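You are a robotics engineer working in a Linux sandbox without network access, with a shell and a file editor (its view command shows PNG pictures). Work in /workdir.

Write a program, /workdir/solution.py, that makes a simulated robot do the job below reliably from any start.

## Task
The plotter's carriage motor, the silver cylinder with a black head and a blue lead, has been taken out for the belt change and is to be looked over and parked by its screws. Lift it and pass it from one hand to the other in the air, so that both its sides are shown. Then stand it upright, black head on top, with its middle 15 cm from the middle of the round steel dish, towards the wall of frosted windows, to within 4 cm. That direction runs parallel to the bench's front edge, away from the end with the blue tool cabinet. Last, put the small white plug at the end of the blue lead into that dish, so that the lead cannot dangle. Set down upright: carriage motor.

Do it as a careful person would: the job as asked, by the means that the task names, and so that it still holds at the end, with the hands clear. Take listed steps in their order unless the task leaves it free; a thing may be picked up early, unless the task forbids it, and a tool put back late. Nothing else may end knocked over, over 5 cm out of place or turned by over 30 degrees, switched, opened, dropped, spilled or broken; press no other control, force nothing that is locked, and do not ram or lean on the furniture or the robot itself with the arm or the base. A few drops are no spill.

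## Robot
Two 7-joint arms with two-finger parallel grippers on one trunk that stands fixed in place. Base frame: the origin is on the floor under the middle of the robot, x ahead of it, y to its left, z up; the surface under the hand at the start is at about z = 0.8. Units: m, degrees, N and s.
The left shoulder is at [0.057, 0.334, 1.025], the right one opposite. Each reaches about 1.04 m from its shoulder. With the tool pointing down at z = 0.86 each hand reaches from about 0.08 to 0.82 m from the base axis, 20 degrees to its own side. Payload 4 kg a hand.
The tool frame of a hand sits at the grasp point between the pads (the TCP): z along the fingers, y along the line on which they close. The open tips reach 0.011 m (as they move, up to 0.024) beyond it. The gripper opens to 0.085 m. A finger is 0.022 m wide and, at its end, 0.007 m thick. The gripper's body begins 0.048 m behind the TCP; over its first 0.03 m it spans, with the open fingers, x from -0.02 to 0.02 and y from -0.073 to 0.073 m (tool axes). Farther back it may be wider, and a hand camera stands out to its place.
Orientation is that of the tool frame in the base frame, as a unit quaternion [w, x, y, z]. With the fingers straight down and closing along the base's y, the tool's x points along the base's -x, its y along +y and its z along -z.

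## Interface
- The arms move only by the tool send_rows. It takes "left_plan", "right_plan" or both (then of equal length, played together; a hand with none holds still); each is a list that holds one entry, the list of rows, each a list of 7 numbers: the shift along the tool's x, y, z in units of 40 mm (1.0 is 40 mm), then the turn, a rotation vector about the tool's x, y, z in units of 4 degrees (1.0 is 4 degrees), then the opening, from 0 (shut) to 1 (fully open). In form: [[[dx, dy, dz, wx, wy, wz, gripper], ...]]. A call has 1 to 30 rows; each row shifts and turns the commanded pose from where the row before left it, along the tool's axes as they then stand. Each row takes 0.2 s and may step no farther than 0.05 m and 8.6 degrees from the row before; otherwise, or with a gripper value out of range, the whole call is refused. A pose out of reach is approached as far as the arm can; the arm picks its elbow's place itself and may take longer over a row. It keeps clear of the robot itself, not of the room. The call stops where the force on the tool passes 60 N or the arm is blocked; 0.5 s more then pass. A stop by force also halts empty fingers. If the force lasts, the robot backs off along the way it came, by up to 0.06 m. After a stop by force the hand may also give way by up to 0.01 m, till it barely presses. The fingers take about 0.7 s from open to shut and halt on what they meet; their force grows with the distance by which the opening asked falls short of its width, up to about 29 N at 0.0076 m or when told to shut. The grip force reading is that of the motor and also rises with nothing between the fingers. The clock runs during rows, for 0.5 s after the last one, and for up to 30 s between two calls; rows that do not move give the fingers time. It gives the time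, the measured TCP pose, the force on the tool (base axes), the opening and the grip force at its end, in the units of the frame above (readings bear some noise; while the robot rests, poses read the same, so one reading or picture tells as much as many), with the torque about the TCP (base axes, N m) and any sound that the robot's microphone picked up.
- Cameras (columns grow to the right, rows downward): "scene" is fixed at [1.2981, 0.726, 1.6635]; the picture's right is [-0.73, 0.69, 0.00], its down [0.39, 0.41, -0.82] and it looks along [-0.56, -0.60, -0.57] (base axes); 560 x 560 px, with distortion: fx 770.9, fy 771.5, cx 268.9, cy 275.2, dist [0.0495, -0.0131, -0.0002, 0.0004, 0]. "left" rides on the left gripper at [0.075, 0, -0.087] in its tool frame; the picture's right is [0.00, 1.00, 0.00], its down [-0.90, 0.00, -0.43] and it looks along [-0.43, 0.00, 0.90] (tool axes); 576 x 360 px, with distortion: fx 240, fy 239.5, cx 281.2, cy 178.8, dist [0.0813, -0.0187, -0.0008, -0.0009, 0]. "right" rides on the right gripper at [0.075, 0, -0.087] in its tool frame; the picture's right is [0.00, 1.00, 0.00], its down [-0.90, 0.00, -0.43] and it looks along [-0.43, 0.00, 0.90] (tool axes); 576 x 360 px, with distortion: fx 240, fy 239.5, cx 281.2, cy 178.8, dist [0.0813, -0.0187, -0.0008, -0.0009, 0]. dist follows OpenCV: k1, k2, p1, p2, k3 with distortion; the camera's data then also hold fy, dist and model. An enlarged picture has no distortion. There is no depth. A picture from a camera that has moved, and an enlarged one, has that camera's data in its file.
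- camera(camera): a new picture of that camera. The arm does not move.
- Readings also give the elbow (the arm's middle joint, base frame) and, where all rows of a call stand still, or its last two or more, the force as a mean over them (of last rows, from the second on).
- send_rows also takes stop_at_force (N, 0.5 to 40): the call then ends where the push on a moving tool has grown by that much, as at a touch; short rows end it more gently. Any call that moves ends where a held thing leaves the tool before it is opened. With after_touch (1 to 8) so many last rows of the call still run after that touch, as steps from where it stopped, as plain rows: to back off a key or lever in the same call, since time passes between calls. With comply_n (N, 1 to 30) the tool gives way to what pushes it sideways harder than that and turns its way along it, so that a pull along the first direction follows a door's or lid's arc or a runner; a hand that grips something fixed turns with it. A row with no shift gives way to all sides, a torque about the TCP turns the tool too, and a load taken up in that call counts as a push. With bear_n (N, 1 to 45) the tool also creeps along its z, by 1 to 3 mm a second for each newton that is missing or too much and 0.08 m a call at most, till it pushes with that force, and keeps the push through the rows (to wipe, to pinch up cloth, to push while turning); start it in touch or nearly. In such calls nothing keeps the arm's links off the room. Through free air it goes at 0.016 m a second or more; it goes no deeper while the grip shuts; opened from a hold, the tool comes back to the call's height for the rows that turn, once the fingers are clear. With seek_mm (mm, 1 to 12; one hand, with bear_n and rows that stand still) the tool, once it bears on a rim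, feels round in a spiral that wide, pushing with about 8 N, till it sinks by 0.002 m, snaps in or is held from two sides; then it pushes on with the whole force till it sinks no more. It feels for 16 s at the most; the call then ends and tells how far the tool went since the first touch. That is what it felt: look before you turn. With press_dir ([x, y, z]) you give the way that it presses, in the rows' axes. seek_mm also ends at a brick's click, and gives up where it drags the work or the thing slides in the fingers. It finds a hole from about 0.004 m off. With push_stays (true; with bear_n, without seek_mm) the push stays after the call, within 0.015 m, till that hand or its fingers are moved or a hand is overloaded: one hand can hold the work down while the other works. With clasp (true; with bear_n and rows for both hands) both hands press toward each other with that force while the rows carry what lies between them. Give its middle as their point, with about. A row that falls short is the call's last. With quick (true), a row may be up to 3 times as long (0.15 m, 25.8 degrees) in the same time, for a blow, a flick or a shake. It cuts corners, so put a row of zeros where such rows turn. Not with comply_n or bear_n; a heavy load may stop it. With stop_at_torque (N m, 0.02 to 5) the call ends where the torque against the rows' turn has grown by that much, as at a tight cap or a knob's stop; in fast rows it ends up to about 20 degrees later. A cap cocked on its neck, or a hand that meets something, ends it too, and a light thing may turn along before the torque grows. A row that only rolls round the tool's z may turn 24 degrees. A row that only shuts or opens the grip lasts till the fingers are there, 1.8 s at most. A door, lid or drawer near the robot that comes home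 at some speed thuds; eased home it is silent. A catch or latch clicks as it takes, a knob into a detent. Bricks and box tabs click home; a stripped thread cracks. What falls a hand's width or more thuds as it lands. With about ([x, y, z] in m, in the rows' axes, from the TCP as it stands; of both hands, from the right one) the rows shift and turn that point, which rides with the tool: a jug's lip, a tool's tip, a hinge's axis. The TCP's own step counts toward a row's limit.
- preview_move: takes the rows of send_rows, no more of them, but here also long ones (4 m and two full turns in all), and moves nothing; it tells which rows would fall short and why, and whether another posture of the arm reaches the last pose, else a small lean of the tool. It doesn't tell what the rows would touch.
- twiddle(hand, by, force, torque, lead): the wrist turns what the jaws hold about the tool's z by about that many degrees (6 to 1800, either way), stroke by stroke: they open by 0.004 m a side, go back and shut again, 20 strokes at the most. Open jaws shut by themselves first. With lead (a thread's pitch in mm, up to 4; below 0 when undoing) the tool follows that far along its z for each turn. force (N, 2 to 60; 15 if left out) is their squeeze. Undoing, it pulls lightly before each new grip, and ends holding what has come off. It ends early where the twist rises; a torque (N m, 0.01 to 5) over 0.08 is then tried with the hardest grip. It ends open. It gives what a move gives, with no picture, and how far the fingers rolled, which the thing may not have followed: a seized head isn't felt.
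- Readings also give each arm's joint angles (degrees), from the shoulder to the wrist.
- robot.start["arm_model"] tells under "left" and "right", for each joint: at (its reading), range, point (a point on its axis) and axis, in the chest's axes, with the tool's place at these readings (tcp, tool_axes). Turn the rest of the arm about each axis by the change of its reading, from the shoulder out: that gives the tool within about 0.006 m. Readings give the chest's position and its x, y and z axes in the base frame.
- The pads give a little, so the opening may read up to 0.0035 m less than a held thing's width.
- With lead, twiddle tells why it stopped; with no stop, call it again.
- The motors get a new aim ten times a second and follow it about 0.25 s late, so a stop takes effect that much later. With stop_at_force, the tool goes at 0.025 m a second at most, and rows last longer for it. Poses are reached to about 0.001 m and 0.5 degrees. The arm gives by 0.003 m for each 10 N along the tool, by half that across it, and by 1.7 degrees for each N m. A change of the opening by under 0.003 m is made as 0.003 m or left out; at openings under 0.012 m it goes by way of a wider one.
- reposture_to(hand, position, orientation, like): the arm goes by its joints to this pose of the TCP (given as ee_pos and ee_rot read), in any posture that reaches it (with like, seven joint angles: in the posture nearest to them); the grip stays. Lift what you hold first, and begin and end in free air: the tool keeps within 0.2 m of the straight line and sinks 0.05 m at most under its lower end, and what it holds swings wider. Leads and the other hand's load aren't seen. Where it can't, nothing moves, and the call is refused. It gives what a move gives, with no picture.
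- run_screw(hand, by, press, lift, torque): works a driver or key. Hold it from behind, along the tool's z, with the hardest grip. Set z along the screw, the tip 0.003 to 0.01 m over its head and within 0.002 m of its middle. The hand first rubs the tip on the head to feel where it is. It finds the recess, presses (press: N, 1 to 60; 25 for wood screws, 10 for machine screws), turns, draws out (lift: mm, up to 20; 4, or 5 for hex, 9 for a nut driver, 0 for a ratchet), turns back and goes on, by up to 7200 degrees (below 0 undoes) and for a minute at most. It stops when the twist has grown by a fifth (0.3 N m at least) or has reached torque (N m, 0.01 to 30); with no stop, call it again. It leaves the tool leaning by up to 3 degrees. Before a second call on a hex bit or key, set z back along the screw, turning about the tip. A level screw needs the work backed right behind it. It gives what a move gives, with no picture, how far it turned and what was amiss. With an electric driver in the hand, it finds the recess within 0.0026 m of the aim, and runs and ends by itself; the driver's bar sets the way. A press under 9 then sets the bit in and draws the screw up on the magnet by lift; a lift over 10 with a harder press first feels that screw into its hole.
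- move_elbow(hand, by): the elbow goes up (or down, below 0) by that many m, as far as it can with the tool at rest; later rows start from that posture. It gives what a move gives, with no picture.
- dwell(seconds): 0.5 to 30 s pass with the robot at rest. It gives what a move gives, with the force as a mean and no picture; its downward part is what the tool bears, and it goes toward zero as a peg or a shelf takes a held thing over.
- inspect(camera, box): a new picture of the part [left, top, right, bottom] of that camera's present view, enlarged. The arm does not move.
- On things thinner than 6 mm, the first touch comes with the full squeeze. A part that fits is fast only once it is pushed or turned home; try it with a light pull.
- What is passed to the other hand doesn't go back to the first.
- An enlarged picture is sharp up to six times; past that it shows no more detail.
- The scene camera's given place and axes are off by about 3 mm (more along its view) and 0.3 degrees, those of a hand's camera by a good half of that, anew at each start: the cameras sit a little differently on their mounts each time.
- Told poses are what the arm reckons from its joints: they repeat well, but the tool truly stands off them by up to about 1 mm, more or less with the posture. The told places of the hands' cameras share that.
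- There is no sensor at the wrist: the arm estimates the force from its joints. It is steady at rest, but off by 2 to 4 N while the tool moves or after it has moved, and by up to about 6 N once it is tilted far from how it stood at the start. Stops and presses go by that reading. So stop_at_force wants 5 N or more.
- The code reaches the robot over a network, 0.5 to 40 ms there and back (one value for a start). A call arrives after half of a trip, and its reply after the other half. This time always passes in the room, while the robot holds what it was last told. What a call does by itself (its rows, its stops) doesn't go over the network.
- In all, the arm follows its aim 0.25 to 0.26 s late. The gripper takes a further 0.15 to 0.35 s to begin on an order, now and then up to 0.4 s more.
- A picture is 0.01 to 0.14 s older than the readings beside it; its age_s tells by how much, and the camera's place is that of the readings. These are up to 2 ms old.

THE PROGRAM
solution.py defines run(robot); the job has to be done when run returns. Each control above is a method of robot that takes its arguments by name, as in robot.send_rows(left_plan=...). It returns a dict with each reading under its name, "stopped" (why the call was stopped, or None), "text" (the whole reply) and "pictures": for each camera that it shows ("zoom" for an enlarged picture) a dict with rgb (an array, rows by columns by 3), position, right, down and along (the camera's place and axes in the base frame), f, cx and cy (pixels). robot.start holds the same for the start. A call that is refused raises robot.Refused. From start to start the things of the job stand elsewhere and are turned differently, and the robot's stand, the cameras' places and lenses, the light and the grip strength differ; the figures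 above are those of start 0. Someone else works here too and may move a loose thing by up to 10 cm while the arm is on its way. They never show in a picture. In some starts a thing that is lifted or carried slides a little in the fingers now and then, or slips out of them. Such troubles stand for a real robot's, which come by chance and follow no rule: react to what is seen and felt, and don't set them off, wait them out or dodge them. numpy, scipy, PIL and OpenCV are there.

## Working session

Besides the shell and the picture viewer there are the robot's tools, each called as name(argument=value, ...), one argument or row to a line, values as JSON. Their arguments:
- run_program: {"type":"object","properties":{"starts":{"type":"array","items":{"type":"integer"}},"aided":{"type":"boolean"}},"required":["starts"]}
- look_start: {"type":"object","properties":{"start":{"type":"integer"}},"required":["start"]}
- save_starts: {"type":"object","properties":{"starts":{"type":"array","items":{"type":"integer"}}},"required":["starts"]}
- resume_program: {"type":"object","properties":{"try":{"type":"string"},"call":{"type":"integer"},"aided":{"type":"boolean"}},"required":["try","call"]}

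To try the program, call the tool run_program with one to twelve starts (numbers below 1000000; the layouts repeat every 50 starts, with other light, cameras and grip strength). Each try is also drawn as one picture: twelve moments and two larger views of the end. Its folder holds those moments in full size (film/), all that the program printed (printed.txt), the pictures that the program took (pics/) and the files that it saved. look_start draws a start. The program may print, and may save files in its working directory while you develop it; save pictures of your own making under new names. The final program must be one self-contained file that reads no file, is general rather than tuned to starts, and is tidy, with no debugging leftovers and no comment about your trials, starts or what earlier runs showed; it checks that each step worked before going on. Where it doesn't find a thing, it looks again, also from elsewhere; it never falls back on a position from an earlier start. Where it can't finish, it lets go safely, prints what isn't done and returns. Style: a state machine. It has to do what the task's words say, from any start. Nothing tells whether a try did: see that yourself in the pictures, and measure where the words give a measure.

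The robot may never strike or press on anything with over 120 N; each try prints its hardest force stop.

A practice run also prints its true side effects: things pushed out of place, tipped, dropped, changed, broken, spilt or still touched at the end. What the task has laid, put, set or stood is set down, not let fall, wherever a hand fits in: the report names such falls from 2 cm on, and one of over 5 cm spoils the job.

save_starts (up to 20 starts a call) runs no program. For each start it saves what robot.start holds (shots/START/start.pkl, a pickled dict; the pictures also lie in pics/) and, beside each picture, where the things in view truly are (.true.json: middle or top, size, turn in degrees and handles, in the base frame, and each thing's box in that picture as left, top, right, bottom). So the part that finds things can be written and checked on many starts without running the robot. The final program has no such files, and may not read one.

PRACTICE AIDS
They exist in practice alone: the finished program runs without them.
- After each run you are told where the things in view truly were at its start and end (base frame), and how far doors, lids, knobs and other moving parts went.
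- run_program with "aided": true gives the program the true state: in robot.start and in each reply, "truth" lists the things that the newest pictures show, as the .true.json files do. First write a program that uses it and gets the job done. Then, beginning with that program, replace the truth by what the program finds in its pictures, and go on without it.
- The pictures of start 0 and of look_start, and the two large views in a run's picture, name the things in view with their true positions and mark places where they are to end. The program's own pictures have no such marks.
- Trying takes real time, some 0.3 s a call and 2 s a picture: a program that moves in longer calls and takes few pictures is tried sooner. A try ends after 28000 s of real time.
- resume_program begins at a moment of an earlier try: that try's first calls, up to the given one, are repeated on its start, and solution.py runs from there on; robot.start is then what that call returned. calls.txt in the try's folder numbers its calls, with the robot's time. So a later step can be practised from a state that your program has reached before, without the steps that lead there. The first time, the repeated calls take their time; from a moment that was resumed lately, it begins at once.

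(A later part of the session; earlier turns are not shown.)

```bash
cd /workdir; cat parts/10_geometry.py parts/20_robot.py
```

```text
"""Pass the carriage motor from hand to hand, stand it beside the dish, put its plug in the dish.

Lengths are in metres and angles in degrees. A pose is a 4 x 4 matrix. The motor's own frame has
its origin in the middle of the can's foot, z up the shaft and -x where the lead leaves.
"""
import enum
import itertools
from collections import Counter, namedtuple

import cv2
import numpy as np
from scipy import ndimage, optimize, spatial, stats
from scipy.spatial.transform import Rotation

HANDS = ("left", "right")
OTHER = {"left": "right", "right": "left"}
SIDE = {"left": 1.0, "right": -1.0}
MM = 0.001

BENCH_Z = 0.8
FULL_OPENING = 0.085
PARKING_DISTANCE = 0.15


# ---------------------------------------------------------------------------------------- poses

def pose(rotation=np.eye(3), position=(0, 0, 0)):
    result = np.eye(4)
    result[:3, :3], result[:3, 3] = rotation, position
    return result


def shift(x=0.0, y=0.0, z=0.0):
    return pose(position=(x, y, z))


def turn(x=0.0, y=0.0, z=0.0):
    return pose(Rotation.from_rotvec([x, y, z], degrees=True).as_matrix())


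def aim(azimuth, pitch, camera_up=True):
    """Tool attitude: fingers along the azimuth, pitched down, closing on a level line."""
    return turn(z=azimuth) @ turn(y=90 + pitch) @ turn(z=180 * camera_up)


def raised(frame, height):
    return shift(z=height) @ frame


def inverse(frame):
    return np.linalg.inv(frame)


def carry(frame, points):
    return np.asarray(points) @ frame[:3, :3].T + frame[:3, 3]


def rotation_between(a, b):
    return Rotation.from_matrix(a[:3, :3].T @ b[:3, :3]).as_rotvec(degrees=True)


def apart(a, b):
    """Distance and angle between two poses."""
    return np.linalg.norm(a[:3, 3] - b[:3, 3]), np.linalg.norm(rotation_between(a, b))


def blend(a, b, share):
    rotation = a[:3, :3] @ turn(*share * rotation_between(a, b))[:3, :3]
    return pose(rotation, a[:3, 3] + share * (b[:3, 3] - a[:3, 3]))


def subdivide(poses, parts):
    """The same path with each leg cut into parts."""
    return [blend(a, b, k / parts) for a, b in zip(poses, poses[1:]) for k in range(parts)] + [poses[-1]]


def bearing(vector):
    return np.degrees(np.arctan2(vector[1], vector[0]))


def heading(angle):
    return np.array([np.cos(np.radians(angle)), np.sin(np.radians(angle)), 0.0])


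def wrap(angle):
    return (angle + 180) % 360 - 180


def lean(frame):
    return np.degrees(np.arccos(np.clip(frame[2, 2], -1, 1)))


def yaw(frame):
    return bearing(frame[:2, 0])


def circle(radius, count=24, centre=(0, 0)):
    angles = np.arange(count) * 2 * np.pi / count
    return np.c_[np.cos(angles), np.sin(angles)] * radius + centre


# --------------------------------------------------------------------------------------- shapes

BLACK, SILVER, WHITE, MIXED = range(4)


def prism(outline, low, high):
    """Corners of an upright prism that is given in millimetres."""
    return np.array([(x, y, z) for z in (low, high) for x, y in outline]) * MM


CAN_WIDTH, HEAD_WIDTH = 0.048, 0.058
MOTOR_MIDDLE = np.array([0.011, 0.0146, 0.059])
LEAD_EXIT = np.array([-0.024, 0.0, 0.012])
CAN = prism(circle(24), 0, 82)
HEAD_PARTS = [
    (BLACK, prism(circle(27), 82, 105)),
    (BLACK, prism([(-19, 18), (-16, 47), (-10, 54), (1, 54), (10, 51), (17, 44), (24, 26), (22, 16)], 87, 105)),
    (BLACK, prism([(-24, 10), (-30, 8), (-32.5, -3), (-29, -14), (-22, -15)], 92, 104)),
    (BLACK, prism([(26, 11), (49, 11), (49, 9), (40, 1), (27, -1)], 90, 103)),
    (BLACK, prism([(42, 9), (42, 19), (46, 20), (49, 17), (49, 9)], 90, 105)),
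    (BLACK, prism(circle(6, 8, (-8, 45)), 78, 87)),
    (BLACK, prism(circle(3, 6, (-8, 45)), 68, 78)),
    (WHITE, prism([(25, 44), (38, 44), (38, 22), (32, 16), (27, 16)], 102, 104)),
    (WHITE, prism([(38, 44), (54, 53), (54, 34), (38, 28)], 101, 103)),
    (WHITE, prism([(53, 34), (53, 55), (55, 55), (55, 34)], 101, 117)),
    (MIXED, prism([(-8, 49), (-8, 56), (53, 56), (53, 49)], 108, 116)),
    (MIXED, prism(circle(4, 8), 105, 115)),
    (MIXED, prism(circle(9, 12), 115, 130)),
    *[(WHITE, prism(circle(4, 10, screw), 106, 109)) for screw in ((-21.5, -6), (18, 7), (-14, 30.5))],
]
MOTOR_PARTS = [(SILVER, CAN), *HEAD_PARTS]


def on_head(hold):
    """Whether this pose of a tool on the motor holds its head rather than its can."""
    return hold[2, 3] > 0.082


def prism_skin(corners):
    """Points along a prism's outline, at several heights."""
    low, high = np.split(corners, 2)
    outline = np.concatenate([np.linspace(a, b, int(np.linalg.norm(b - a) / 0.006) + 1, endpoint=False)
                              for a, b in zip(low, np.roll(low, -1, axis=0))])
    rise = high[0] - low[0]
    return np.concatenate([outline + share * rise for share in np.linspace(0, 1, 2 + int(rise[2] / 0.012))])


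HEAD_SKIN = np.concatenate([prism_skin(corners) for _, corners in HEAD_PARTS])
MOTOR_SKIN = np.concatenate([HEAD_SKIN, prism_skin(CAN)])

DISH_RADIUS, DISH_FLOOR, DISH_RIM = 0.055, 0.007, 0.027
DISH = np.concatenate([prism(circle(radius, 36), height, height)[:36] for radius, height in ((55, 27), (44, 0))])
DISH_PARTS = [(SILVER, DISH)]
DISH_SKIN = np.concatenate([DISH[:36], (DISH[:36] + DISH[36:]) / 2])

PLUG_WIDTH = 0.012
PLUG_PARTS = [(WHITE, prism([(-9, -6), (9, -6), (9, 6), (-9, 6)], 0, 12))]


def tip_reach(opening):
    """How far the finger tips stand beyond the TCP; they swing forward as they close."""
    return np.sqrt(0.0575 ** 2 - (opening / 2 - 0.0057) ** 2) - 0.0332


class Gripper:
    """A hand at some opening, as boxes in its tool frame. The first four boxes are the pads."""

    def __init__(self, opening):
        half, tip = opening / 2 / MM, tip_reach(opening) / MM
        finger = [(11, half, half + 8, tip - 21, tip), (11, half, half + 13, tip - 37, tip - 16),
                  (14, half, half + 31, tip - 56, tip - 35), (20, half - 6, half + 14, -60, tip - 39),
                  (14, half, 73, -92, tip - 53)]
        boxes = [(-x, x, *sorted((s * near, s * far)), back, front)
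                 for x, near, far, back, front in finger for s in (1, -1)]
        boxes += [(-20, 20, -42, 42, -103, -48), (-38, 38, -38, 38, -150, -103), (-44, 44, -44, 44, -350, -150),
                  (-56, -35, -20, 20, -118, -82), (66, 98, -13, 13, -113, -83), (35, 70, -5, 5, -125, -103),
                  (35, 82, -45, 45, -172, -145)]
        limits = np.array(boxes, np.float32).reshape(-1, 3, 2) * MM
        self.centres, self.halves = limits.mean(2), np.ptp(limits, axis=2) / 2
        self.corners = [np.array(list(itertools.product(*box))) for box in limits]
        self.skin = np.concatenate([self._faces(box) for box in limits])

    @staticmethod
    def _faces(box):
        ticks = [np.linspace(low, high, 2 + int((high - low) / 0.012)) for low, high in box]
        points = np.array(list(itertools.product(*ticks)))
        return points[np.isclose(points[..., None], box).any((1, 2))]

    def clearance(self, tools, points, first_box=0):
        """Least distance between the points and the hand at any of these poses, up to 3 cm."""
        points = np.concatenate([carry(inverse(tool), points) for tool in tools]).astype(np.float32)
        points = points[(np.abs(points[:, :2]) < 0.13).all(1) & (points[:, 2] < 0.06)]
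        beyond = np.abs(points[:, None] - self.centres[first_box:]) - self.halves[first_box:]
        distance = np.linalg.norm(np.maximum(beyond, 0), axis=2) + np.minimum(beyond.max(2), 0)
        return float(distance.min(initial=0.03))


FINGER_PARTS = [(label, prism([(x, side * y) for x in xs for y in ys], *zs)) for side in (1, -1)
                for label, xs, ys, zs in ((BLACK, (-12.2, 8.8), (43.3, 50.5), (-26, 11)),
                                          (MIXED, (-15, 15), (46, 75), (-45, -6)),
                                          (MIXED, (-15, 15), (38, 60), (-45, -22)))]
PLUG_OPENING, LAYING_OPENING = 0.034, 0.021
OPEN_HAND, CAN_HAND, HEAD_HAND = Gripper(FULL_OPENING), Gripper(CAN_WIDTH), Gripper(HEAD_WIDTH)
PLUG_HAND, LAYING_HAND = Gripper(PLUG_OPENING), Gripper(LAYING_OPENING)


# ---------------------------------------------------------------------------------------- robot

def offsets(starts, goals):
    """The shifts and the rotation vectors, in radians, that take many poses to their goals."""
    twists = Rotation.from_matrix(goals[:, :3, :3] @ starts[:, :3, :3].transpose(0, 2, 1)).as_rotvec()
    return np.c_[goals[:, :3, 3] - starts[:, :3, 3], twists]


class Chain:
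    """Kinematics of one arm, for many postures at once."""

    REST = np.radians([0, 45, -15, 80, 0, 0, 0])
    PULL = np.array([0, 0, 0.02, 0, 0.006, 0.006, 0.006]) ** 2
    SEEDS = np.radians([[0, 45, -15, 80, roll, bend, 0] for roll in (-60, 60) for bend in (-60, 60)])

    def __init__(self, model, chest):
        self.zero = np.radians(model["at"])
        self.axes = np.array(model["axis"]) @ chest[:3, :3].T
        self.axes /= np.linalg.norm(self.axes, axis=1, keepdims=True)
        self.pivots = carry(chest, model["point"])
        self.tool = chest @ pose(np.array(model["tool_axes"]).T, model["tcp"])
        self.low, self.high = np.radians(model["range"]).T
        self.shoulder = self.pivots[1]

    def forward(self, joints):
        """Tool poses, joint axes and joint positions."""
        frame = np.tile(np.eye(4), (len(joints), 1, 1))
        axes, pivots = [], []
        for axis, pivot, angle in zip(self.axes, self.pivots, (joints - self.zero).T):
            axes.append(frame[:, :3, :3] @ axis)
            pivots.append(frame[:, :3, :3] @ pivot + frame[:, :3, 3])
            frame[:, :3, :3] = frame[:, :3, :3] @ Rotation.from_rotvec(np.outer(angle, axis)).as_matrix()
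            frame[:, :3, 3] = pivots[-1] - frame[:, :3, :3] @ pivot
        return frame @ self.tool, np.stack(axes, 1), np.stack(pivots, 1)

    def track(self, goals, joints, rounds, pull=np.zeros(7)):
        """Postures near the given ones that reach the goals, and their strain (infinite if none does)."""
        for _ in range(rounds):
            tools, axes, pivots = self.forward(joints)
            error = offsets(tools, goals) * (1, 1, 1, 0.25, 0.25, 0.25)
            slopes = np.concatenate([np.cross(axes, tools[:, None, :3, 3] - pivots), 0.25 * axes], 2)
            stiffness = slopes @ slopes.transpose(0, 2, 1) + np.diag(pull + 4e-4)
            drive = slopes @ error[..., None] + (pull * (self.REST - joints))[..., None]
            step = np.linalg.solve(stiffness, drive)[..., 0]
            step /= np.maximum(1, np.abs(step).max(1, keepdims=True) / 0.5)
            joints = np.clip(joints + step, self.low + 0.05, self.high - 0.05)
        near_limits = (np.maximum(0, 1 - np.minimum(joints - self.low, self.high - joints) / 0.45) ** 2).sum(1)
        straight_wrist = np.maximum(0, 1 - np.abs(joints[:, 5]) / 0.35) ** 2
        low_elbow = np.maximum(0, 1.25 - pivots[:, 3, 2])
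        miss = np.maximum(0, np.linalg.norm(error, axis=1) / 0.003 - 1)
        return joints, np.where(miss < 2, near_limits + 2 * straight_wrist + 6 * low_elbow + 2 * miss, np.inf)

    def solve(self, goals):
        """The least strained posture for each goal, and that strain."""
        goals, count = np.asarray(goals), len(self.SEEDS)
        joints, strain = self.track(np.repeat(goals, count, 0), np.tile(self.SEEDS, (len(goals), 1)), 30, self.PULL)
        best = strain.reshape(-1, count).argmin(1) + count * np.arange(len(goals))
        return joints[best], strain[best]

    def follow(self, paths, joints):
        """The postures after straight moves along each path, all of equal length, and the worst strain on the way."""
        joints, worst = np.broadcast_to(joints, (len(paths), 7)), np.zeros(len(paths))
        tools = self.forward(joints)[0] if paths else None
        for goals in zip(*paths):
            legs = offsets(tools, np.array(goals))
            steps = int(np.linalg.norm(legs * (1, 1, 1, 0.25, 0.25, 0.25), axis=1).max() / 0.04) + 1
            for _ in range(steps):
                tools[:, :3, :3] = Rotation.from_rotvec(legs[:, 3:] / steps).as_matrix() @ tools[:, :3, :3]
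                tools[:, :3, 3] += legs[:, :3] / steps
                joints, strain = self.track(tools, joints, 4)
                worst = np.maximum(worst, strain)
        return joints, worst


class Rig:
    """The robot, with its latest readings."""

    ROW_TIME, ROW_SHIFT, ROW_TURN, MOST_ROWS = 0.2, 0.04, 4.0, 30

    def __init__(self, robot):
        self.robot, self.readings = robot, dict(robot.start)
        chest = pose(np.array(self.readings["chest axes"]).T, self.readings["chest position"])
        self.chains = {hand: Chain(self.readings["arm_model"][hand], chest) for hand in HANDS}
        self.openings = {hand: 1.0 for hand in HANDS}

    def call(self, control, **arguments):
        reply = getattr(self.robot, control)(**arguments)
        self.readings.update(reply)
        return reply

    def tool(self, hand):
        rotation = Rotation.from_quat(np.roll(self.readings[hand + "_ee_rot"], -1))
        return pose(rotation.as_matrix(), self.readings[hand + "_ee_pos"])

    def joints(self, hand):
        return np.radians(self.readings[hand + "_joint angles"])

    def width(self, hand):
        return self.readings[hand + "_width"]

    def _rows(self, hand, poses):
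        rows = []
        for here, there in zip(poses, poses[1:]):
            step = (inverse(here) @ there)[:3, 3] / self.ROW_SHIFT
            rows.append([*step.tolist(), *(rotation_between(here, there) / self.ROW_TURN).tolist(),
                         self.openings[hand]])
        return rows

    def move_both(self, goals, speed=0.15, **options):
        """Move hands straight to their goals, easing in and out. Returns why it stopped early, or None."""
        starts = {hand: self.tool(hand) for hand in goals}
        distance, angle = np.max([apart(starts[hand], goals[hand]) for hand in goals], axis=0)
        count = int(np.ceil(max(distance / speed, angle / min(36, 300 * speed)) / self.ROW_TIME)) + 2
        pace = np.minimum(3, np.minimum(np.arange(1, count + 1), np.arange(count, 0, -1)))
        shares = np.r_[0, np.cumsum(pace)] / pace.sum()
        plans = {hand: self._rows(hand, [blend(starts[hand], goals[hand], share) for share in shares])
                 for hand in goals}
        for first in range(0, count, self.MOST_ROWS):
            part = {hand + "_plan": [rows[first:first + self.MOST_ROWS]] for hand, rows in plans.items()}
            stopped = self.call("send_rows", **part, **options)["stopped"]
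            if stopped:
                return stopped
        return None

    def move(self, hand, goal, speed=0.15, **options):
        return self.move_both({hand: goal}, speed, **options)

    def falls_short(self, hand, path):
        """Whether the robot foresees that it could not follow these poses."""
        plan = {hand + "_plan": [self._rows(hand, [self.tool(hand), *path])]}
        return bool(self.robot.preview_move(**plan).get(hand + " hand would fall short"))

    def reposture(self, hand, goal, joints):
        """Go to a pose in free air by way of the joints. Returns whether the arm got there."""
        orientation = np.roll(Rotation.from_matrix(goal[:3, :3]).as_quat(), 1)
        try:
            self.call("reposture_to", hand=hand, position=goal[:3, 3].tolist(),
                      orientation=orientation.tolist(), like=np.degrees(joints).tolist())
        except self.robot.Refused:
            return False
        return self.at(hand, goal)

    def at(self, hand, goal, distance=0.01, angle=4.0):
        off_by, turned_by = apart(self.tool(hand), goal)
        return off_by < distance and turned_by < angle

    def grip(self, hand, *widths):
        """Drive the fingers to each of these widths in turn. Returns the width that is read then."""
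        shares = [float(np.clip(width / FULL_OPENING, 0, 1)) for width in widths]
        self.call("send_rows", **{hand + "_plan": [[[0, 0, 0, 0, 0, 0, share] for share in shares]]})
        self.openings[hand] = shares[-1]
        return self.width(hand)
```

```bash
cd /workdir; cat parts/30_views.py parts/32_fitting.py parts/33_eyes.py
```

```text
# ------------------------------------------------------------------------------------- pictures

class Lens:
    """Where a camera stands and how it maps the room to pixels."""

    def __init__(self, frame, picture):
        self.frame, self.shape = frame, picture["rgb"].shape[:2]
        self.focal = np.array([picture["f"], picture.get("fy", picture["f"])])
        self.centre = np.array([picture["cx"], picture["cy"]])
        self.radial = picture.get("dist", (0.0, 0.0))[:2]

    @staticmethod
    def frame_of(picture):
        return pose(np.array([picture[axis] for axis in ("right", "down", "along")]).T, picture["position"])

    def depth(self, points):
        return (points - self.frame[:3, 3]) @ self.frame[:3, 2]

    def project(self, points):
        local = (points - self.frame[:3, 3]) @ self.frame[:3, :3]
        flat = local[..., :2] / np.maximum(local[..., 2:], 0.005)
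        square = np.minimum((flat ** 2).sum(-1, keepdims=True), 2.5)
        return flat * (1 + square * (self.radial[0] + square * self.radial[1])) * self.focal + self.centre

    def read(self, image, points):
        """An image's values where it shows these points; NaN outside it."""
        return look_up(image, self.project(points))

    def paint(self, canvas, corners, value):
        """Fill the outline of a convex body."""
        pixels = np.rint(np.clip(self.project(corners), -8000, 8000) * 8).astype(np.int32)
        cv2.fillConvexPoly(canvas, cv2.convexHull(pixels), value, shift=3)

    def silhouette(self, bodies, margin=0):
        canvas = np.zeros(self.shape, np.uint8)
        for corners in bodies:
            if self.depth(corners).min() > 0.002:
                self.paint(canvas, corners, 1)
        return cv2.dilate(canvas, np.ones((2 * margin + 1,) * 2)) > 0


def look_up(image, pixels):
    return cv2.remap(image, pixels.astype(np.float32), None, cv2.INTER_LINEAR, borderValue=(np.nan,) * 4)


def local_mean(values, weights, reach):
    """The weighted mean of an image around each pixel, tending to its overall mean where weights are few."""
    sums, counts = (cv2.GaussianBlur(cv2.resize(image, None, fx=1 / 8, fy=1 / 8, interpolation=cv2.INTER_AREA),
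                                     (0, 0), reach / 8) for image in (values * weights[..., None], weights))
    overall = sums.sum((0, 1)) / (counts.sum() + 1e-6)
    return cv2.resize((sums + 0.02 * overall) / (counts[..., None] + 0.02), weights.shape[::-1])


def against_bench(rgb, hidden):
    """How much lighter, greyer and greener each pixel is than the wooden bench around it."""
    red, green, blue = np.log(cv2.GaussianBlur(rgb.astype(np.float32), (0, 0), 0.7) + 6).transpose(2, 0, 1)
    colours = np.dstack([(red + green + blue) / 3, red - blue, green - (red + blue) / 2])
    wood = (colours[..., 0] > 3.5) & (colours[..., 1] > 0.15) & (np.abs(colours[..., 2] - 0.04) < 0.12) & ~hidden
    if wood.any():
        wood &= (np.abs(colours - np.median(colours[wood], axis=0)) < (0.7, 0.13, 0.06)).all(2)
    bench = local_mean(colours, wood.astype(np.float32), 40)
    light, warmth, tint = (colours - bench).transpose(2, 0, 1)
    return light, -warmth / np.maximum(bench[..., 1], 0.2), tint


class View(Lens):
    """A picture, turned into maps of what each pixel looks like. Pixels behind the hands are NaN."""

    def __init__(self, frame, picture, hands):
        super().__init__(frame, picture)
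        self.hidden = self.silhouette(hands, margin=2)
        light, grey, tint = against_bench(picture["rgb"], self.hidden)
        neutral = np.clip(grey, 0, 1) * np.clip(3 - np.abs(tint) / 0.08, 0, 1)
        self.looks = np.dstack([0.5 * neutral + 0.5 * np.clip(-light, -0.5, 1),
                                np.maximum(neutral, np.clip(np.abs(light) / 0.9, 0, 0.8)),
                                0.5 * neutral + np.clip(light, -0.7, 0.5)])
        self.light = self.masked(light)
        self.bare = self.masked((np.abs(grey) < 0.33) & (np.abs(tint) < 0.07) & (np.abs(light + 0.3) < 0.8))
        self.blue = self.masked((grey > 1.6) & (tint < -0.12))
        self.blurred = {}

    def masked(self, image):
        image = image.astype(np.float32)
        image[self.hidden] = np.nan
        return image

    def hide(self, bodies):
        """Disregard the pixels that show these bodies."""
        self.hidden |= self.silhouette(bodies, margin=2)
        for image in (self.light, self.bare, self.blue, *self.blurred.values()):
            image[self.hidden] = np.nan
        return self

    def soft_looks(self, blur):
        """How black, silver and white each pixel looks, blurred over so many pixels."""
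        if blur not in self.blurred:
            self.blurred[blur] = self.masked(cv2.GaussianBlur(self.looks, (0, 0), blur))
        return self.blurred[blur]

# -------------------------------------------------------------------------------------- fitting

Fit = namedtuple("Fit", "score pose")


class Outline:
    """Probes along the visible edges of a model, as one view shows it near some pose."""

    def __init__(self, view, parts, guess):
        self.view = view
        eye = carry(inverse(guess), view.frame[:3, 3])
        self.scale = view.focal[0] / max(view.depth(carry(guess, parts[0][1].max(0) * (0, 0, 1))), 0.05)
        parts = sorted(parts, key=lambda part: -abs(part[1][:, 2].mean() - eye[2]))
        canvas, probes = np.full(view.shape, len(parts), np.uint8), []
        for index, (_, corners) in enumerate(parts):
            view.paint(canvas, carry(guess, corners), index)
            probes.append(self._around(corners, guess, index))
        self.points, self.normals, owners = map(np.concatenate, zip(*probes))
        labels = np.array([label for label, _ in parts] + [-1])
        pixels = view.project(carry(guess, self.points))
        inside, outside = (labels[ndimage.map_coordinates(canvas, (pixels + side * self.normals).T[::-1], order=0, mode="nearest")]
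                           for side in (-1.5, 2.0))
        keep = (inside == labels[owners]) & (outside != inside) & (inside != MIXED) & (outside != MIXED)
        keep &= np.isfinite(look_up(view.bare, pixels[None])[0])
        self.points, self.normals, self.labels = self.points[keep], self.normals[keep], inside[keep]

    def _around(self, corners, guess, index):
        pixels = self.view.project(carry(guess, corners))
        hull = cv2.convexHull(pixels.astype(np.float32), returnPoints=False)[:, 0]
        hull = np.r_[hull, hull[0]]
        sides = np.diff(pixels[hull], axis=0)
        lengths = np.linalg.norm(sides, axis=1) + 1e-9
        marks = np.r_[0, np.cumsum(lengths)]
        places = np.interp(np.arange(0.001, marks[-1] / self.scale, 0.003) * self.scale, marks, np.arange(len(hull)))
        side, share = places.astype(int), places[:, None] % 1
        points = corners[hull[side]] * (1 - share) + corners[hull[side + 1]] * share
        return points, (sides[:, ::-1] * (1, -1) / lengths[:, None])[side], np.full(len(side), index)

    def contrast(self, poses, blur):
        """For each pose, the summed step in looks from outside the edges to inside them."""
        if not len(self.points):
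            return np.zeros(len(poses))
        reach = float(np.clip(np.round(blur * self.scale), 1, 24))
        pixels = self.view.project(self.points @ poses[:, :3, :3].transpose(0, 2, 1) + poses[:, None, :3, 3])
        looks = self.view.soft_looks(0.6 * reach)
        step = look_up(looks, pixels - reach * self.normals) - look_up(looks, pixels + reach * self.normals)
        return np.nansum(np.minimum(step[:, np.arange(len(self.points)), self.labels], 0.6), axis=1) / 0.6


def agreement(outlines, poses, blur):
    return sum(outline.contrast(poses, blur) for outline in outlines) / (sum(len(o.points) for o in outlines) + 10)


def displaced(guess, frame, changes):
    """The guess, shifted and turned in the given frame by each row of changes."""
    moves = np.tile(np.eye(4), (len(changes), 1, 1))
    moves[:, :3, :3], moves[:, :3, 3] = Rotation.from_rotvec(changes[:, 3:], degrees=True).as_matrix(), changes[:, :3]
    return frame @ moves @ inverse(frame) @ guess


def refine(views, parts, guess, doubt, frame=None, blurs=(0.006, 0.003, 0.0018), rounds=7):
    """The pose near the guess that fits the views best.

    doubt says how far the guess may be off along and about the axes of the frame (by default its own).
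    """
    frame, doubt = guess if frame is None else frame, np.array(doubt)
    random = np.random.default_rng(0)
    mean, scatter = np.zeros(6), np.eye(6)
    for blur in blurs:
        outlines = [Outline(view, parts, displaced(guess, frame, mean[None] * doubt)[0]) for view in views]
        for _ in range(rounds):
            trials = np.vstack([mean, random.multivariate_normal(mean, scatter, 90)])
            scores = agreement(outlines, displaced(guess, frame, trials * doubt), blur)
            best = trials[np.argsort(0.002 * (trials ** 2).sum(1) - scores)[:12]] - mean
            mean, scatter = mean + best.mean(0), 0.35 * scatter + 0.65 * best.T @ best / len(best)
        scatter = scatter + 0.02 * np.eye(6)
    found = displaced(guess, frame, mean[None] * doubt)
    return Fit(float(agreement([Outline(view, parts, found[0]) for view in views], found, blurs[-1])[0]), found[0])


def best_first(fits):
    return sorted(fits, key=lambda fit: -fit.score)


def best_of(fits):
    return max(fits, key=lambda fit: fit.score, default=Fit(0.0, None))


class Eyes:
    """Takes pictures. The open fingers in the first ones show how each hand camera sits on its mount."""

    def __init__(self, rig):
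        self.rig, self.samples = rig, rig.readings["pictures"]
        self.told = {hand: inverse(rig.tool(hand)) @ Lens.frame_of(self.samples[hand]) for hand in HANDS}
        self.mounts = dict(self.told)
        self.finger_views = {hand: [View(self.told[hand], self.samples[hand], [])] for hand in HANDS}

    def _calibrate(self, hand, picture):
        self.finger_views[hand].append(View(self.told[hand], picture, []))
        fingers = refine(self.finger_views[hand], FINGER_PARTS, np.eye(4), (0.003, 0.003, 0.003, 0, 0, 0),
                         blurs=(0.003, 0.0015, 0.001, 0.001))
        if fingers.score > 0.4 and np.linalg.norm(fingers.pose[:3, 3]) < 0.008:
            self.mounts[hand] = inverse(fingers.pose) @ self.told[hand]

    def lens(self, camera):
        sample = self.samples[camera]
        return Lens(self.rig.tool(camera) @ self.mounts[camera] if camera in HANDS else Lens.frame_of(sample), sample)

    def _view(self, camera, picture, depth):
        """The view in a new picture, in which the hands hide whatever lies beyond the depth."""
        lens, frame = self.lens(camera), Lens.frame_of(picture)
        frame[:3, 3] = lens.frame[:3, 3]
        boxes = [carry(self.rig.tool(hand), corners)
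                 for hand in HANDS for corners in Gripper(min(self.rig.width(hand), FULL_OPENING)).corners]
        return View(frame, picture, [box for box in boxes if lens.depth(box).mean() < depth])

    def wide(self, camera):
        picture = self.rig.call("camera", camera=camera)["pictures"][camera]
        if camera in HANDS and self.rig.openings[camera] == 1 and len(self.finger_views[camera]) < 4:
            self._calibrate(camera, picture)
        return self._view(camera, picture, np.inf)

    def close_up(self, hand, point, radius):
        """An enlarged view of the ball about the point."""
        lens = self.lens(hand)
        size, depth = np.array(lens.shape[::-1]), max(lens.depth(point), 0.05)
        half = size * np.clip(lens.focal[1] * radius / depth / size[1], 1 / 12, 1 / 2)
        middle = np.clip(lens.project(point), half, size - half)
        box = np.rint([*(middle - half), *(middle + half)]).astype(int).tolist()
        return self._view(hand, self.rig.call("inspect", camera=hand, box=box)["pictures"]["zoom"], depth)
```

```bash
cd /workdir; cat parts/35_finding.py
```

```text
# -------------------------------------------------------------------------------------- finding

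def plane(xs, ys, height):
    """A grid of points at this height over the bench, with a row for each x."""
    return np.stack(np.broadcast_arrays(xs[:, None], ys[None], BENCH_Z + height), -1)


def plane_around(centre, radius, cell, height):
    ticks = np.arange(-radius, radius + cell / 2, cell)
    return plane(centre[0] + ticks, centre[1] + ticks, height)


def mean_of(maps):
    """The mean of what the views show; points that few of them see tend to zero."""
    maps = np.array(maps)
    return np.nansum(maps, 0) / (np.isfinite(maps).sum(0) + 0.3)


def looks_at(views, label, points):
    return mean_of([view.read(view.soft_looks(1), points)[..., label] for view in views])


def spot_contrast(image, inner, ring):
    """How much a disc stands out from the ring around it; radii in pixels."""
    distance = np.hypot(*np.mgrid[-ring[1]:ring[1] + 1, -ring[1]:ring[1] + 1])
    disc, band = distance <= inner, (distance >= ring[0]) & (distance <= ring[1])
    return cv2.filter2D(image.astype(np.float32), -1, disc / disc.sum() - band / band.sum())


def peaks(image, points, spacing, count):
    """The points at which the image has its highest local maxima."""
    tops = (image == ndimage.maximum_filter(image, 2 * spacing + 1)) & (image > 0.08)
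    return points[tops][np.argsort(-image[tops])[:count]]


WORK_XS, WORK_YS = np.arange(0.25, 1.15, 0.005), np.arange(-0.5, 0.55, 0.005)


def on_bench(point):
    return shift(point[0], point[1], BENCH_Z)


def fit_dish(views, guess, doubt=0.008):
    return refine(views, DISH_PARTS, guess, (doubt, doubt, 0, 0, 0, 0))


def dish_candidates(views):
    points = plane(WORK_XS, WORK_YS, 0.018)
    roundness = spot_contrast(looks_at(views, SILVER, points), 10, (13, 15))
    return best_first(fit_dish(views, on_bench(point)) for point in peaks(roundness, points, 10, 3))


def fit_resting_motor(views, guess, doubt=0.008, yaw_doubt=10, **options):
    """The motor, shifted and turned on the bench from the guess."""
    return refine(views, MOTOR_PARTS, guess, (doubt, doubt, 0, 0, 0, yaw_doubt),
                  on_bench(carry(guess, (0, 0, 0.07))), **options)


def fit_standing_motor(views, point):
    return best_of(fit_resting_motor(views, on_bench(point) @ turn(z=turned), yaw_doubt=20)
                   for turned in range(0, 360, 45))


def lying(roll):
    """How the motor comes to rest on its side at this roll about its shaft, with its head over the origin."""
    rests = [turn(y=90 - rise) @ turn(z=roll) @ shift(z=-0.095) for rise in range(0, 30, 2)]
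    rests = [raised(rest, -carry(rest, MOTOR_SKIN)[:, 2].min()) for rest in rests]
    return min(rests, key=lambda rest: carry(rest, (0, 0, 0.055))[2])


def fit_lying_motor(views, point):
    rests = [lying(roll) for roll in range(0, 360, 30)]
    rough = [fit_resting_motor(views, on_bench(point) @ turn(z=turned) @ rest, 0.014, 12, blurs=(0.007,), rounds=4)
             for rest in rests for turned in range(0, 360, 30)]
    return best_of(refine(views, MOTOR_PARTS, fit.pose, (0.004, 0.004, 0.004, 5, 5, 12),
                          fit.pose @ shift(z=0.07)) for fit in best_first(rough)[:10])


def motor_spots(views, bench, head_height, can_height):
    """The places that look most like the motor's black head, with its can beneath or beside it."""
    points = plane(WORK_XS, WORK_YS, head_height)
    head = spot_contrast(looks_at(views, BLACK, points), 6, (12, 15))
    can = spot_contrast(looks_at(views, SILVER, plane(WORK_XS, WORK_YS, can_height)), 4, (12, 15))
    return peaks((head + 0.5 * can) * (bench.inset(points) > 0), points, 10, 3)


def standing_candidates(views, bench):
    return best_first(fit_standing_motor(views, point) for point in motor_spots(views, bench, 0.097, 0.04))


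def seated(hold):
    """What becomes of a hold on the can when the motor slides down until its head rests on the fingers."""
    return shift(hold[0, 3], hold[1, 3], 0.068) @ aim(bearing(hold[:3, 2]), 0)


def fit_held_motor(views, tool, hold):
    """Where the motor is now, given the hold that the hand last had on it."""
    holds = [hold] if on_head(hold) else subdivide([hold, seated(hold)], 2)
    return best_of(refine(views, MOTOR_PARTS, tool @ inverse(guess), (0.005, 0.0015, 0.005, 3, 5, 3), tool)
                   for guess in holds)


def plug_candidates(views, motor, dish):
    """Small white spots within the lead's reach, other than on the motor or in the dish."""
    points = plane_around(motor[:3, 3], 0.33, 0.003, 0.008)
    whiteness = spot_contrast(looks_at(views, WHITE, points), 2, (5, 7))
    from_motor, from_dish = (np.linalg.norm(points - thing[:3, 3], axis=2) for thing in (motor, dish))
    return peaks(whiteness * (from_motor > 0.03) * (from_motor < 0.32) * (from_dish > DISH_RADIUS), points, 6, 4)


def lead_at(views, points):
    """The share of these points at which the blue lead shows."""
    return float(mean_of([view.read(view.blue, points) for view in views]).mean())


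def fit_plug(views, point):
    """The plug near the point, with its x pointing away from the lead. A spot without a lead scores nothing."""
    found = best_of(refine(views, PLUG_PARTS, on_bench(point) @ turn(z=turned), (0.005, 0.005, 0, 0, 0, 25),
                           blurs=(0.004, 0.002, 0.0012)) for turned in (0, 45, 90, 135))
    behind = plane(np.arange(-0.026, -0.008, 0.001), np.arange(-0.009, 0.0095, 0.001), 0.006 - BENCH_Z)
    ends = [found.pose, found.pose @ turn(z=180)]
    lead = best_of(Fit(lead_at(views, carry(end, behind)), end) for end in ends)
    return Fit(found.score if lead.score > 0.015 else 0.0, lead.pose)


def lead_in_dish(views, dish):
    """Whether the blue lead shows within the rim of the dish, in each of the views."""
    points = plane_around(dish[:3, 3], DISH_RADIUS, 0.001, DISH_RIM)
    inside = points[np.linalg.norm((points - dish[:3, 3])[..., :2], axis=2) < DISH_RADIUS - 0.004][None]
    return all(lead_at([view], inside) > 0.001 for view in views)


def free_places(views, dish):
    """The smoothest places on the floor of the dish, which are those away from the screws."""
    points = plane_around(dish[:3, 3], DISH_RADIUS, 0.001, 0.007)
    radius = np.linalg.norm((points - dish[:3, 3])[..., :2], axis=2)
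    lights = [np.nan_to_num(view.read(view.light, points)) for view in views]
    detail = sum(np.abs(light - cv2.medianBlur(light, 5)) + np.abs(light - cv2.GaussianBlur(light, (0, 0), 3))
                 for light in lights)
    clutter = cv2.GaussianBlur(detail * (radius < 0.034), (0, 0), 8)
    return peaks((1 - clutter / clutter.max()) * (radius < 0.022), points, 8, 3)


class Bench:
    """The bench's front edge, and how high things stand on it: whatever no view shows bare wood through."""

    CELL = 0.01
    CELLS = plane(WORK_XS[::2], WORK_YS[::2], 0)

    def __init__(self, views):
        bare = [cv2.erode(cv2.dilate(np.nan_to_num(view.bare), np.ones((5, 5))),
                          np.ones((2 * round(view.focal[0] / 200) + 5,) * 2)) for view in views]
        clear = [np.any([view.read(image, self.CELLS + (0, 0, level)) > 0.5 for view, image in zip(views, bare)], 0)
                 for level in np.arange(0, 0.2, self.CELL)]
        x, y = self.CELLS[..., 0], self.CELLS[..., 1]
        first_wood = x[ndimage.binary_opening(clear[0], np.ones((3, 3))).argmax(0), 0]
        self.slope, self.front = stats.theilslopes(first_wood, y[0])[:2]
        self.leftward = heading(90 - np.degrees(np.arctan(self.slope)))
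        self.top = self.inset(self.CELLS) > 0.03
        self.heights, solid = np.zeros(x.shape), ndimage.binary_erosion(self.top, border_value=1)
        for index, layer in enumerate(clear):
            solid = ndimage.binary_dilation(solid) & ~layer
            self.heights[solid] = (index + 0.5) * self.CELL
        self.things = {}

    def inset(self, points):
        """How far the points lie behind the front edge."""
        return points[..., 0] - self.front - self.slope * points[..., 1]

    def forget(self, points, margin):
        """Clear the cells around these points, and the crumbs that this leaves."""
        distance = spatial.cKDTree(points[:, :2]).query(self.CELLS[..., :2])[0]
        self.heights[distance < margin] = 0
        patches = ndimage.label(self.heights > 0)[0]
        self.heights[(np.bincount(patches.ravel())[patches] < 8) & (distance < margin + 0.03)] = 0

    def is_free(self, point, radius):
        """Whether the bench is bare all round the point."""
        near = np.linalg.norm((self.CELLS - point)[..., :2], axis=2) < radius
        others = [np.linalg.norm((skin - point)[:, :2], axis=1).min() for skin in self.things.values()]
        return near.any() and self.top[near].all() and self.heights[near].max() < self.CELL and min(others, default=1) > radius

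    def hindrance(self, shape, tools):
        """The cost of having the hand at these poses."""
        points = np.concatenate([carry(tool, shape.skin) for tool in tools])
        points = points[points[:, 2] < BENCH_Z + 0.23]
        tops = np.where(self.heights > self.CELL, self.heights, -0.004)
        cells = ((points - self.CELLS[0, 0])[:, :2] / self.CELL).T
        under = ndimage.map_coordinates(ndimage.maximum_filter(tops, 3), cells, order=0, mode="nearest")
        return crowding(min([(points[:, 2] - BENCH_Z - under).min(initial=1.0),
                             *(shape.clearance(tools, skin) for skin in self.things.values())]))
```

```bash
cd /workdir; cat parts/40_planning.py
```

```text
# ------------------------------------------------------------------------------------- planning

Grip = namedtuple("Grip", "cost hold way")            # a tool pose on a thing, and the offsets that lead in to it
Pick = namedtuple("Pick", "cost hand grip joints")
Lay = namedtuple("Lay", "plug_bearing final_yaw")     # where the lead is laid out, and the yaw that suits it
Trip = namedtuple("Trip", "cost path")                # a path holds poses of the thing that is carried
Route = namedtuple("Route", "cost path lay joints handover")    # joints at its end; the other hand's Pick there

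STRAIGHT_WAY = [shift(z=-back) for back in (0.10, 0.07, 0.045, 0.02, 0.0)]
FLAT_WAY = [shift(up, 0, -back) for up, back in ((0.11, 0.18), (0.05, 0.13), (0.005, 0.08), (0, 0.04), (0, 0))]
STEEP_WAY = [shift(up, 0, -back) for up, back in ((0.11, 0.16), (0.06, 0.11), (0.03, 0.07), (0.008, 0.035), (0, 0))]
CAN_STYLES = ((0.044, 12, 0.012), (0.036, 18, 0.008), (0.032, 27, 0.006))    # height, pitch, distance from the axis
HEAD_AZIMUTH = 62
LAYS = (Lay(-10, 135), Lay(112, -10))
CARRY_HEIGHT, HANG_HEIGHT, TOUCH_HEIGHT = 0.10, 0.33, 0.24
PASSING_PLACES = ((0.05, 0), (0, 0), (0.03, 12), (0, 22))
PLUG_DISTANCE, PLUG_HEIGHT = 0.195, 0.045


def crowding(room):
    """The cost of passing something with this much room."""
    return np.inf if room < 0.004 else 2 * max(0.0, 1 - room / 0.012) ** 2


def ranked(options):
    return sorted((option for option in options if option and np.isfinite(option.cost)), key=lambda option: option.cost)


def dearer(option, cost):
    return option._replace(cost=option.cost + cost)


def cheapest(options):
    return next(iter(ranked(options)), None)


def motor_grip(hold, way, extra=0.0):
    room = min(OPEN_HAND.clearance([hold @ step for step in subdivide(way, 2)], MOTOR_SKIN),
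               1.0 if on_head(hold) else CAN_HAND.clearance([hold], HEAD_SKIN))
    return Grip(crowding(room) + extra, hold, way)


def can_grips():
    """Grips on the can from the side, with the camera towards the head."""
    return ranked(motor_grip(shift(z=height) @ aim(azimuth, pitch) @ shift(z=-depth), way)
                  for height, pitch, depth in CAN_STYLES for azimuth in range(0, 360, 10)
                  for way in (STEEP_WAY, FLAT_WAY))


def head_grips():
    """Grips on the head from above, across the two sides that its bracket leaves free."""
    return ranked(motor_grip(shift(z=height) @ aim(HEAD_AZIMUTH, pitch, camera_up), STRAIGHT_WAY, extra)
                  for height, extra in ((0.097, 0), (0.102, 1)) for camera_up in (False, True) for pitch in (90, 78, 102))


def plug_grips():
    """Grips across the plug, upright or leaning along it, with the finger tips just off the bench."""
    grips = []
    for pitch in (90, 75, 60, 48):
        sine, cosine = np.sin(np.radians(pitch)), np.cos(np.radians(pitch))
        low = tip_reach(PLUG_WIDTH) * sine + 0.011 * cosine
        grips += [Grip((90 - pitch) / 60, shift(*-heading(azimuth) * 0.8 * (low - 0.006) * cosine / sine)
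                       @ raised(aim(azimuth, pitch, camera_up), low + 0.002), STRAIGHT_WAY)
                  for azimuth in (0, 180) for camera_up in (True, False)]
    return grips


def way_out(hold):
    """Tool poses, in the motor's frame, by which the opened hand leaves it."""
    if on_head(hold):
        return [hold, hold, raised(hold, 0.07)]
    below_head = raised(hold, -np.clip(hold[2, 3] - 0.05, 0, 0.012))
    return [hold, below_head, shift(*-0.10 * heading(bearing(hold[:3, 2]))) @ below_head]


def tool_path(path, hold):
    """The poses of a tool that carries the motor along the path and then leaves it."""
    return [motor @ hold for motor in path] + [path[-1] @ tool for tool in way_out(hold)[1:]]


def sharing_cost(giving, grip):
    """The cost of one hand coming in to the head while the other holds the can and then leaves it."""
    giver = carry(giving, CAN_HAND.skin)
    return grip.cost + crowding(0.002 + min(
        OPEN_HAND.clearance([grip.hold @ step for step in grip.way[1:]], giver),
        HEAD_HAND.clearance([grip.hold], giver),
        OPEN_HAND.clearance(subdivide(way_out(giving), 2), carry(grip.hold, HEAD_HAND.skin))))


def lead_cost(lay, turned):
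    """The cost of a yaw at which the lead would have to pass under the can to reach the plug."""
    return (wrap(lay.plug_bearing - turned - 165) / 75) ** 4


def standing_at(spot, turned):
    """The upright pose that has the spot midway between the motor's shaft and its middle."""
    return on_bench(spot) @ turn(z=turned) @ shift(*-MOTOR_MIDDLE[:2] / 2)


class Planner:
    """Chooses hands, grips and paths, by reach and by the room they leave."""

    def __init__(self, chains):
        self.chains, self.bench, self.spot = chains, None, None
        self.can_grips, self.head_grips, self.plug_grips = can_grips(), head_grips(), plug_grips()
        self.failed = []                              # tool poses that a hand has tried in vain to reach

    def mistrust(self, tool):
        """The cost of trying again what has failed."""
        return 1.5 * sum(np.less(apart(tool, failed), (0.06, 14)).all() for failed in self.failed)

    def awkwardness(self, hand, tool):
        """A mild cost for fingers that do not point away from the shoulder."""
        outward = heading(bearing(tool[:3, 3] - self.chains[hand].shoulder))
        return 0.6 * (np.linalg.norm(tool[:2, 2]) - tool[:3, 2] @ outward) + self.mistrust(tool)

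    def picks(self, hand, grips, thing, shape):
        """The ways to take hold of a thing at this pose and lift it, cheapest first."""
        paths = [[thing @ grip.hold @ step for step in grip.way] for grip in grips]
        joints, strains = self.chains[hand].solve([path[-1] for path in paths])
        strains = np.maximum(strains, self.chains[hand].follow([path[::-1] for path in paths], joints)[1])
        return ranked(Pick(strain + grip.cost + self.awkwardness(hand, path[-1])
                           + self.bench.hindrance(shape, subdivide(path, 2)), hand, grip, posture)
                      for grip, path, posture, strain in zip(grips, paths, joints, strains) if np.isfinite(strain))

    def landing(self, hand, hold, joints, ends):
        """The best way to one of the ends, each a cost, a pose and the bearing from which to come in low."""
        trips = []
        for cost, end, side in ends:
            run_up = shift(*0.03 * heading(side)) @ end
            trips.append(Trip(cost + self.mistrust(end @ hold),
                              [raised(run_up, 0.06), raised(run_up, 0.025), raised(end, 0.02), end]))
        strains = self.chains[hand].follow([tool_path(trip.path, hold) for trip in trips], joints)[1]
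        return cheapest(dearer(trip, self.bench.hindrance(OPEN_HAND, tool_path(trip.path[-1:], hold)))
                        for trip in ranked(map(dearer, trips, strains))[:60])

    def stand(self, hand, hold, joints, lay):
        """The best way to stand the held motor at the spot."""
        costs = {turned: lead_cost(lay, turned) + (wrap(turned - lay.final_yaw) / 60) ** 2
                 for turned in range(0, 360, 15) if lead_cost(lay, turned) < 6}
        return self.landing(hand, hold, joints, [(cost, standing_at(self.spot, turned), lay.plug_bearing)
                                                 for turned, cost in costs.items()])

    def put_down(self, hand, hold, motor, joints):
        """The best way to stand the held motor on any free place near it."""
        places = [on_bench(motor[:3, 3] + (x, y, 0)) for x in (-0.08, 0, 0.08, 0.16) for y in np.arange(-2, 3) * 0.08]
        ends = [place @ turn(z=turned) for place in places + [on_bench(self.spot)]
                if self.bench.is_free(place[:3, 3], 0.085) for turned in range(0, 360, 24)]
        return self.landing(hand, hold, joints, [(np.dot(apart(end, motor), (6, 1 / 90)), end, yaw(end) + 180)
                                                 for end in ends if apart(end, motor)[1] < lean(motor) + 75])

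    def routes(self, hand, hold, motor, joints, laid, endings):
        """Routes that end in the air near the spot. Unless the lead is laid, they first hang it and lay it out.

        An ending is a distance from the spot towards the plug and a tilt towards the other arm.
        """
        across = heading(bearing(self.chains[OTHER[hand]].shoulder - self.spot) + 90)
        top = raised(motor, BENCH_Z + HANG_HEIGHT - motor[2, 3])
        routes = []
        for lay, turned in itertools.product([laid] if laid else LAYS, range(0, 360, 15)):
            outward = heading(lay.plug_bearing)
            over = on_bench(self.spot + PLUG_DISTANCE * outward) @ turn(z=turned) @ shift(*-2 * LEAD_EXIT[:2])
            hang = [] if laid else [top, raised(over, HANG_HEIGHT), raised(over, TOUCH_HEIGHT)]
            swing = apart(motor, over)[1]
            for distance, tilt in endings if lead_cost(lay, turned) < 4 and swing < 150 else []:
                end = raised(on_bench(self.spot + distance * outward), CARRY_HEIGHT) @ turn(*tilt * across) @ turn(z=turned)
                cost = lead_cost(lay, turned) + tilt / 60 + swing / 200 + self.awkwardness(hand, end @ hold)
                routes.append(Route(cost, [*hang, end], lay, None, None))
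        postures, strains = self.chains[hand].follow([tool_path(route.path, hold) for route in routes], joints)
        return ranked(dearer(route, strain)._replace(joints=posture)
                      for route, posture, strain in zip(routes, postures, strains))

    def route_to_pass(self, giver, hold, motor, joints, laid=None):
        """The best route to a place where the other hand can take the head and from where it can stand the motor."""
        taker, options = OTHER[giver], []
        grips = ranked(grip._replace(cost=sharing_cost(hold, grip)) for grip in self.head_grips)[:6]
        routes = self.routes(giver, hold, motor, joints, laid, PASSING_PLACES)[:40] if grips else []
        for grip in grips if routes else []:
            postures, strains = self.chains[taker].solve([route.path[-1] @ grip.hold @ grip.way[0] for route in routes])
            offers = ranked(dearer(route, grip.cost + strain)._replace(handover=Pick(0, taker, grip, posture))
                            for route, posture, strain in zip(routes, postures, strains))
            for offer in offers[:2]:
                stand = self.stand(taker, grip.hold, offer.handover.joints, offer.lay)
                options.append(stand and dearer(offer, stand.cost))
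        return cheapest(options)

    def route_to_stand(self, hand, hold, motor, joints, laid=None):
        """The best route after which the same hand can stand the motor."""
        options = []
        for route in self.routes(hand, hold, motor, joints, laid, ((0.05, 0),))[:4]:
            stand = self.stand(hand, hold, route.joints, route.lay)
            options.append(stand and dearer(route, stand.cost))
        return cheapest(options)

    def pick_for(self, hands, motor, go_on):
        """The best pick of the motor after which go_on finds a way."""
        candidates, options = [], []
        for hand in hands:
            picks = self.picks(hand, self.can_grips, motor, OPEN_HAND)[:30]
            if go_on == self.route_to_pass:
                picks = ranked(dearer(pick, min(sharing_cost(pick.grip.hold, grip) for grip in self.head_grips))
                               for pick in picks)
            candidates += picks[:8]
        for pick in ranked(candidates):
            if not options or pick.cost + 0.8 < cheapest(options).cost:
                way = go_on(pick.hand, pick.grip.hold, raised(motor, CARRY_HEIGHT), pick.joints)
                options += [dearer(pick, way.cost)] if way else []
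        return cheapest(options)

    def motor_pick(self, motor, receiver):
        """The pick that takes the job furthest. Once the motor has been passed, the receiver handles it if it can."""
        aims = [([receiver], self.route_to_stand), ([receiver], self.put_down)] if receiver else []
        aims += [(HANDS, self.route_to_pass), (HANDS, self.route_to_stand), (HANDS, self.put_down)]
        return next(filter(None, (self.pick_for(hands, motor, go_on) for hands, go_on in aims)), None)

    def plug_trip(self, hand, hold, plug, joints, motor, places):
        """The best way to carry the plug to one of the places, round the side of the motor that the lead is on."""
        trips, shares = [], np.linspace(0, 1, 7)
        for rank, place in enumerate(places):
            ends = [point - motor[:3, 3] for point in (plug[:3, 3], place)]
            angles = np.linspace(*[(bearing(end) - yaw(motor) - 10) % 360 + yaw(motor) + 10 for end in ends], len(shares))
            radii = np.linspace(*[np.linalg.norm(end[:2]) for end in ends], len(shares))
            radii[1:-1] = np.maximum(radii[1:-1], 0.13)
            for turned in range(-180, 181, 20):
                path = [raised(on_bench(motor[:3, 3] + radius * heading(angle)), PLUG_HEIGHT)
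                        @ turn(z=yaw(plug) + share * turned) for share, angle, radius in zip(shares, angles, radii)]
                cost = 0.4 * rank + (wrap(yaw(plug) + turned - angles[-1]) / 90) ** 2 + abs(turned) / 360
                trips.append(Trip(cost, [*path, raised(path[-1], DISH_FLOOR + 0.008 - PLUG_HEIGHT)]))
        strains = self.chains[hand].follow([trip.path @ hold for trip in trips], joints)[1]
        return cheapest(dearer(trip, self.mistrust(trip.path[-1] @ hold)
                               + self.bench.hindrance(LAYING_HAND, trip.path @ hold))
                        for trip in ranked(map(dearer, trips, strains))[:30])

    def plug_pick(self, plug, motor, dish, preferred):
        """The best pick of the plug from which it can be carried to the dish."""
        options = []
        for pick in [pick for hand in HANDS for pick in self.picks(hand, self.plug_grips, plug, PLUG_HAND)[:4]]:
            trip = self.plug_trip(pick.hand, pick.grip.hold, plug, pick.joints, motor, [dish[:3, 3]])
            options.append(trip and dearer(pick, trip.cost + (pick.hand != preferred)))
        return cheapest(options)
```

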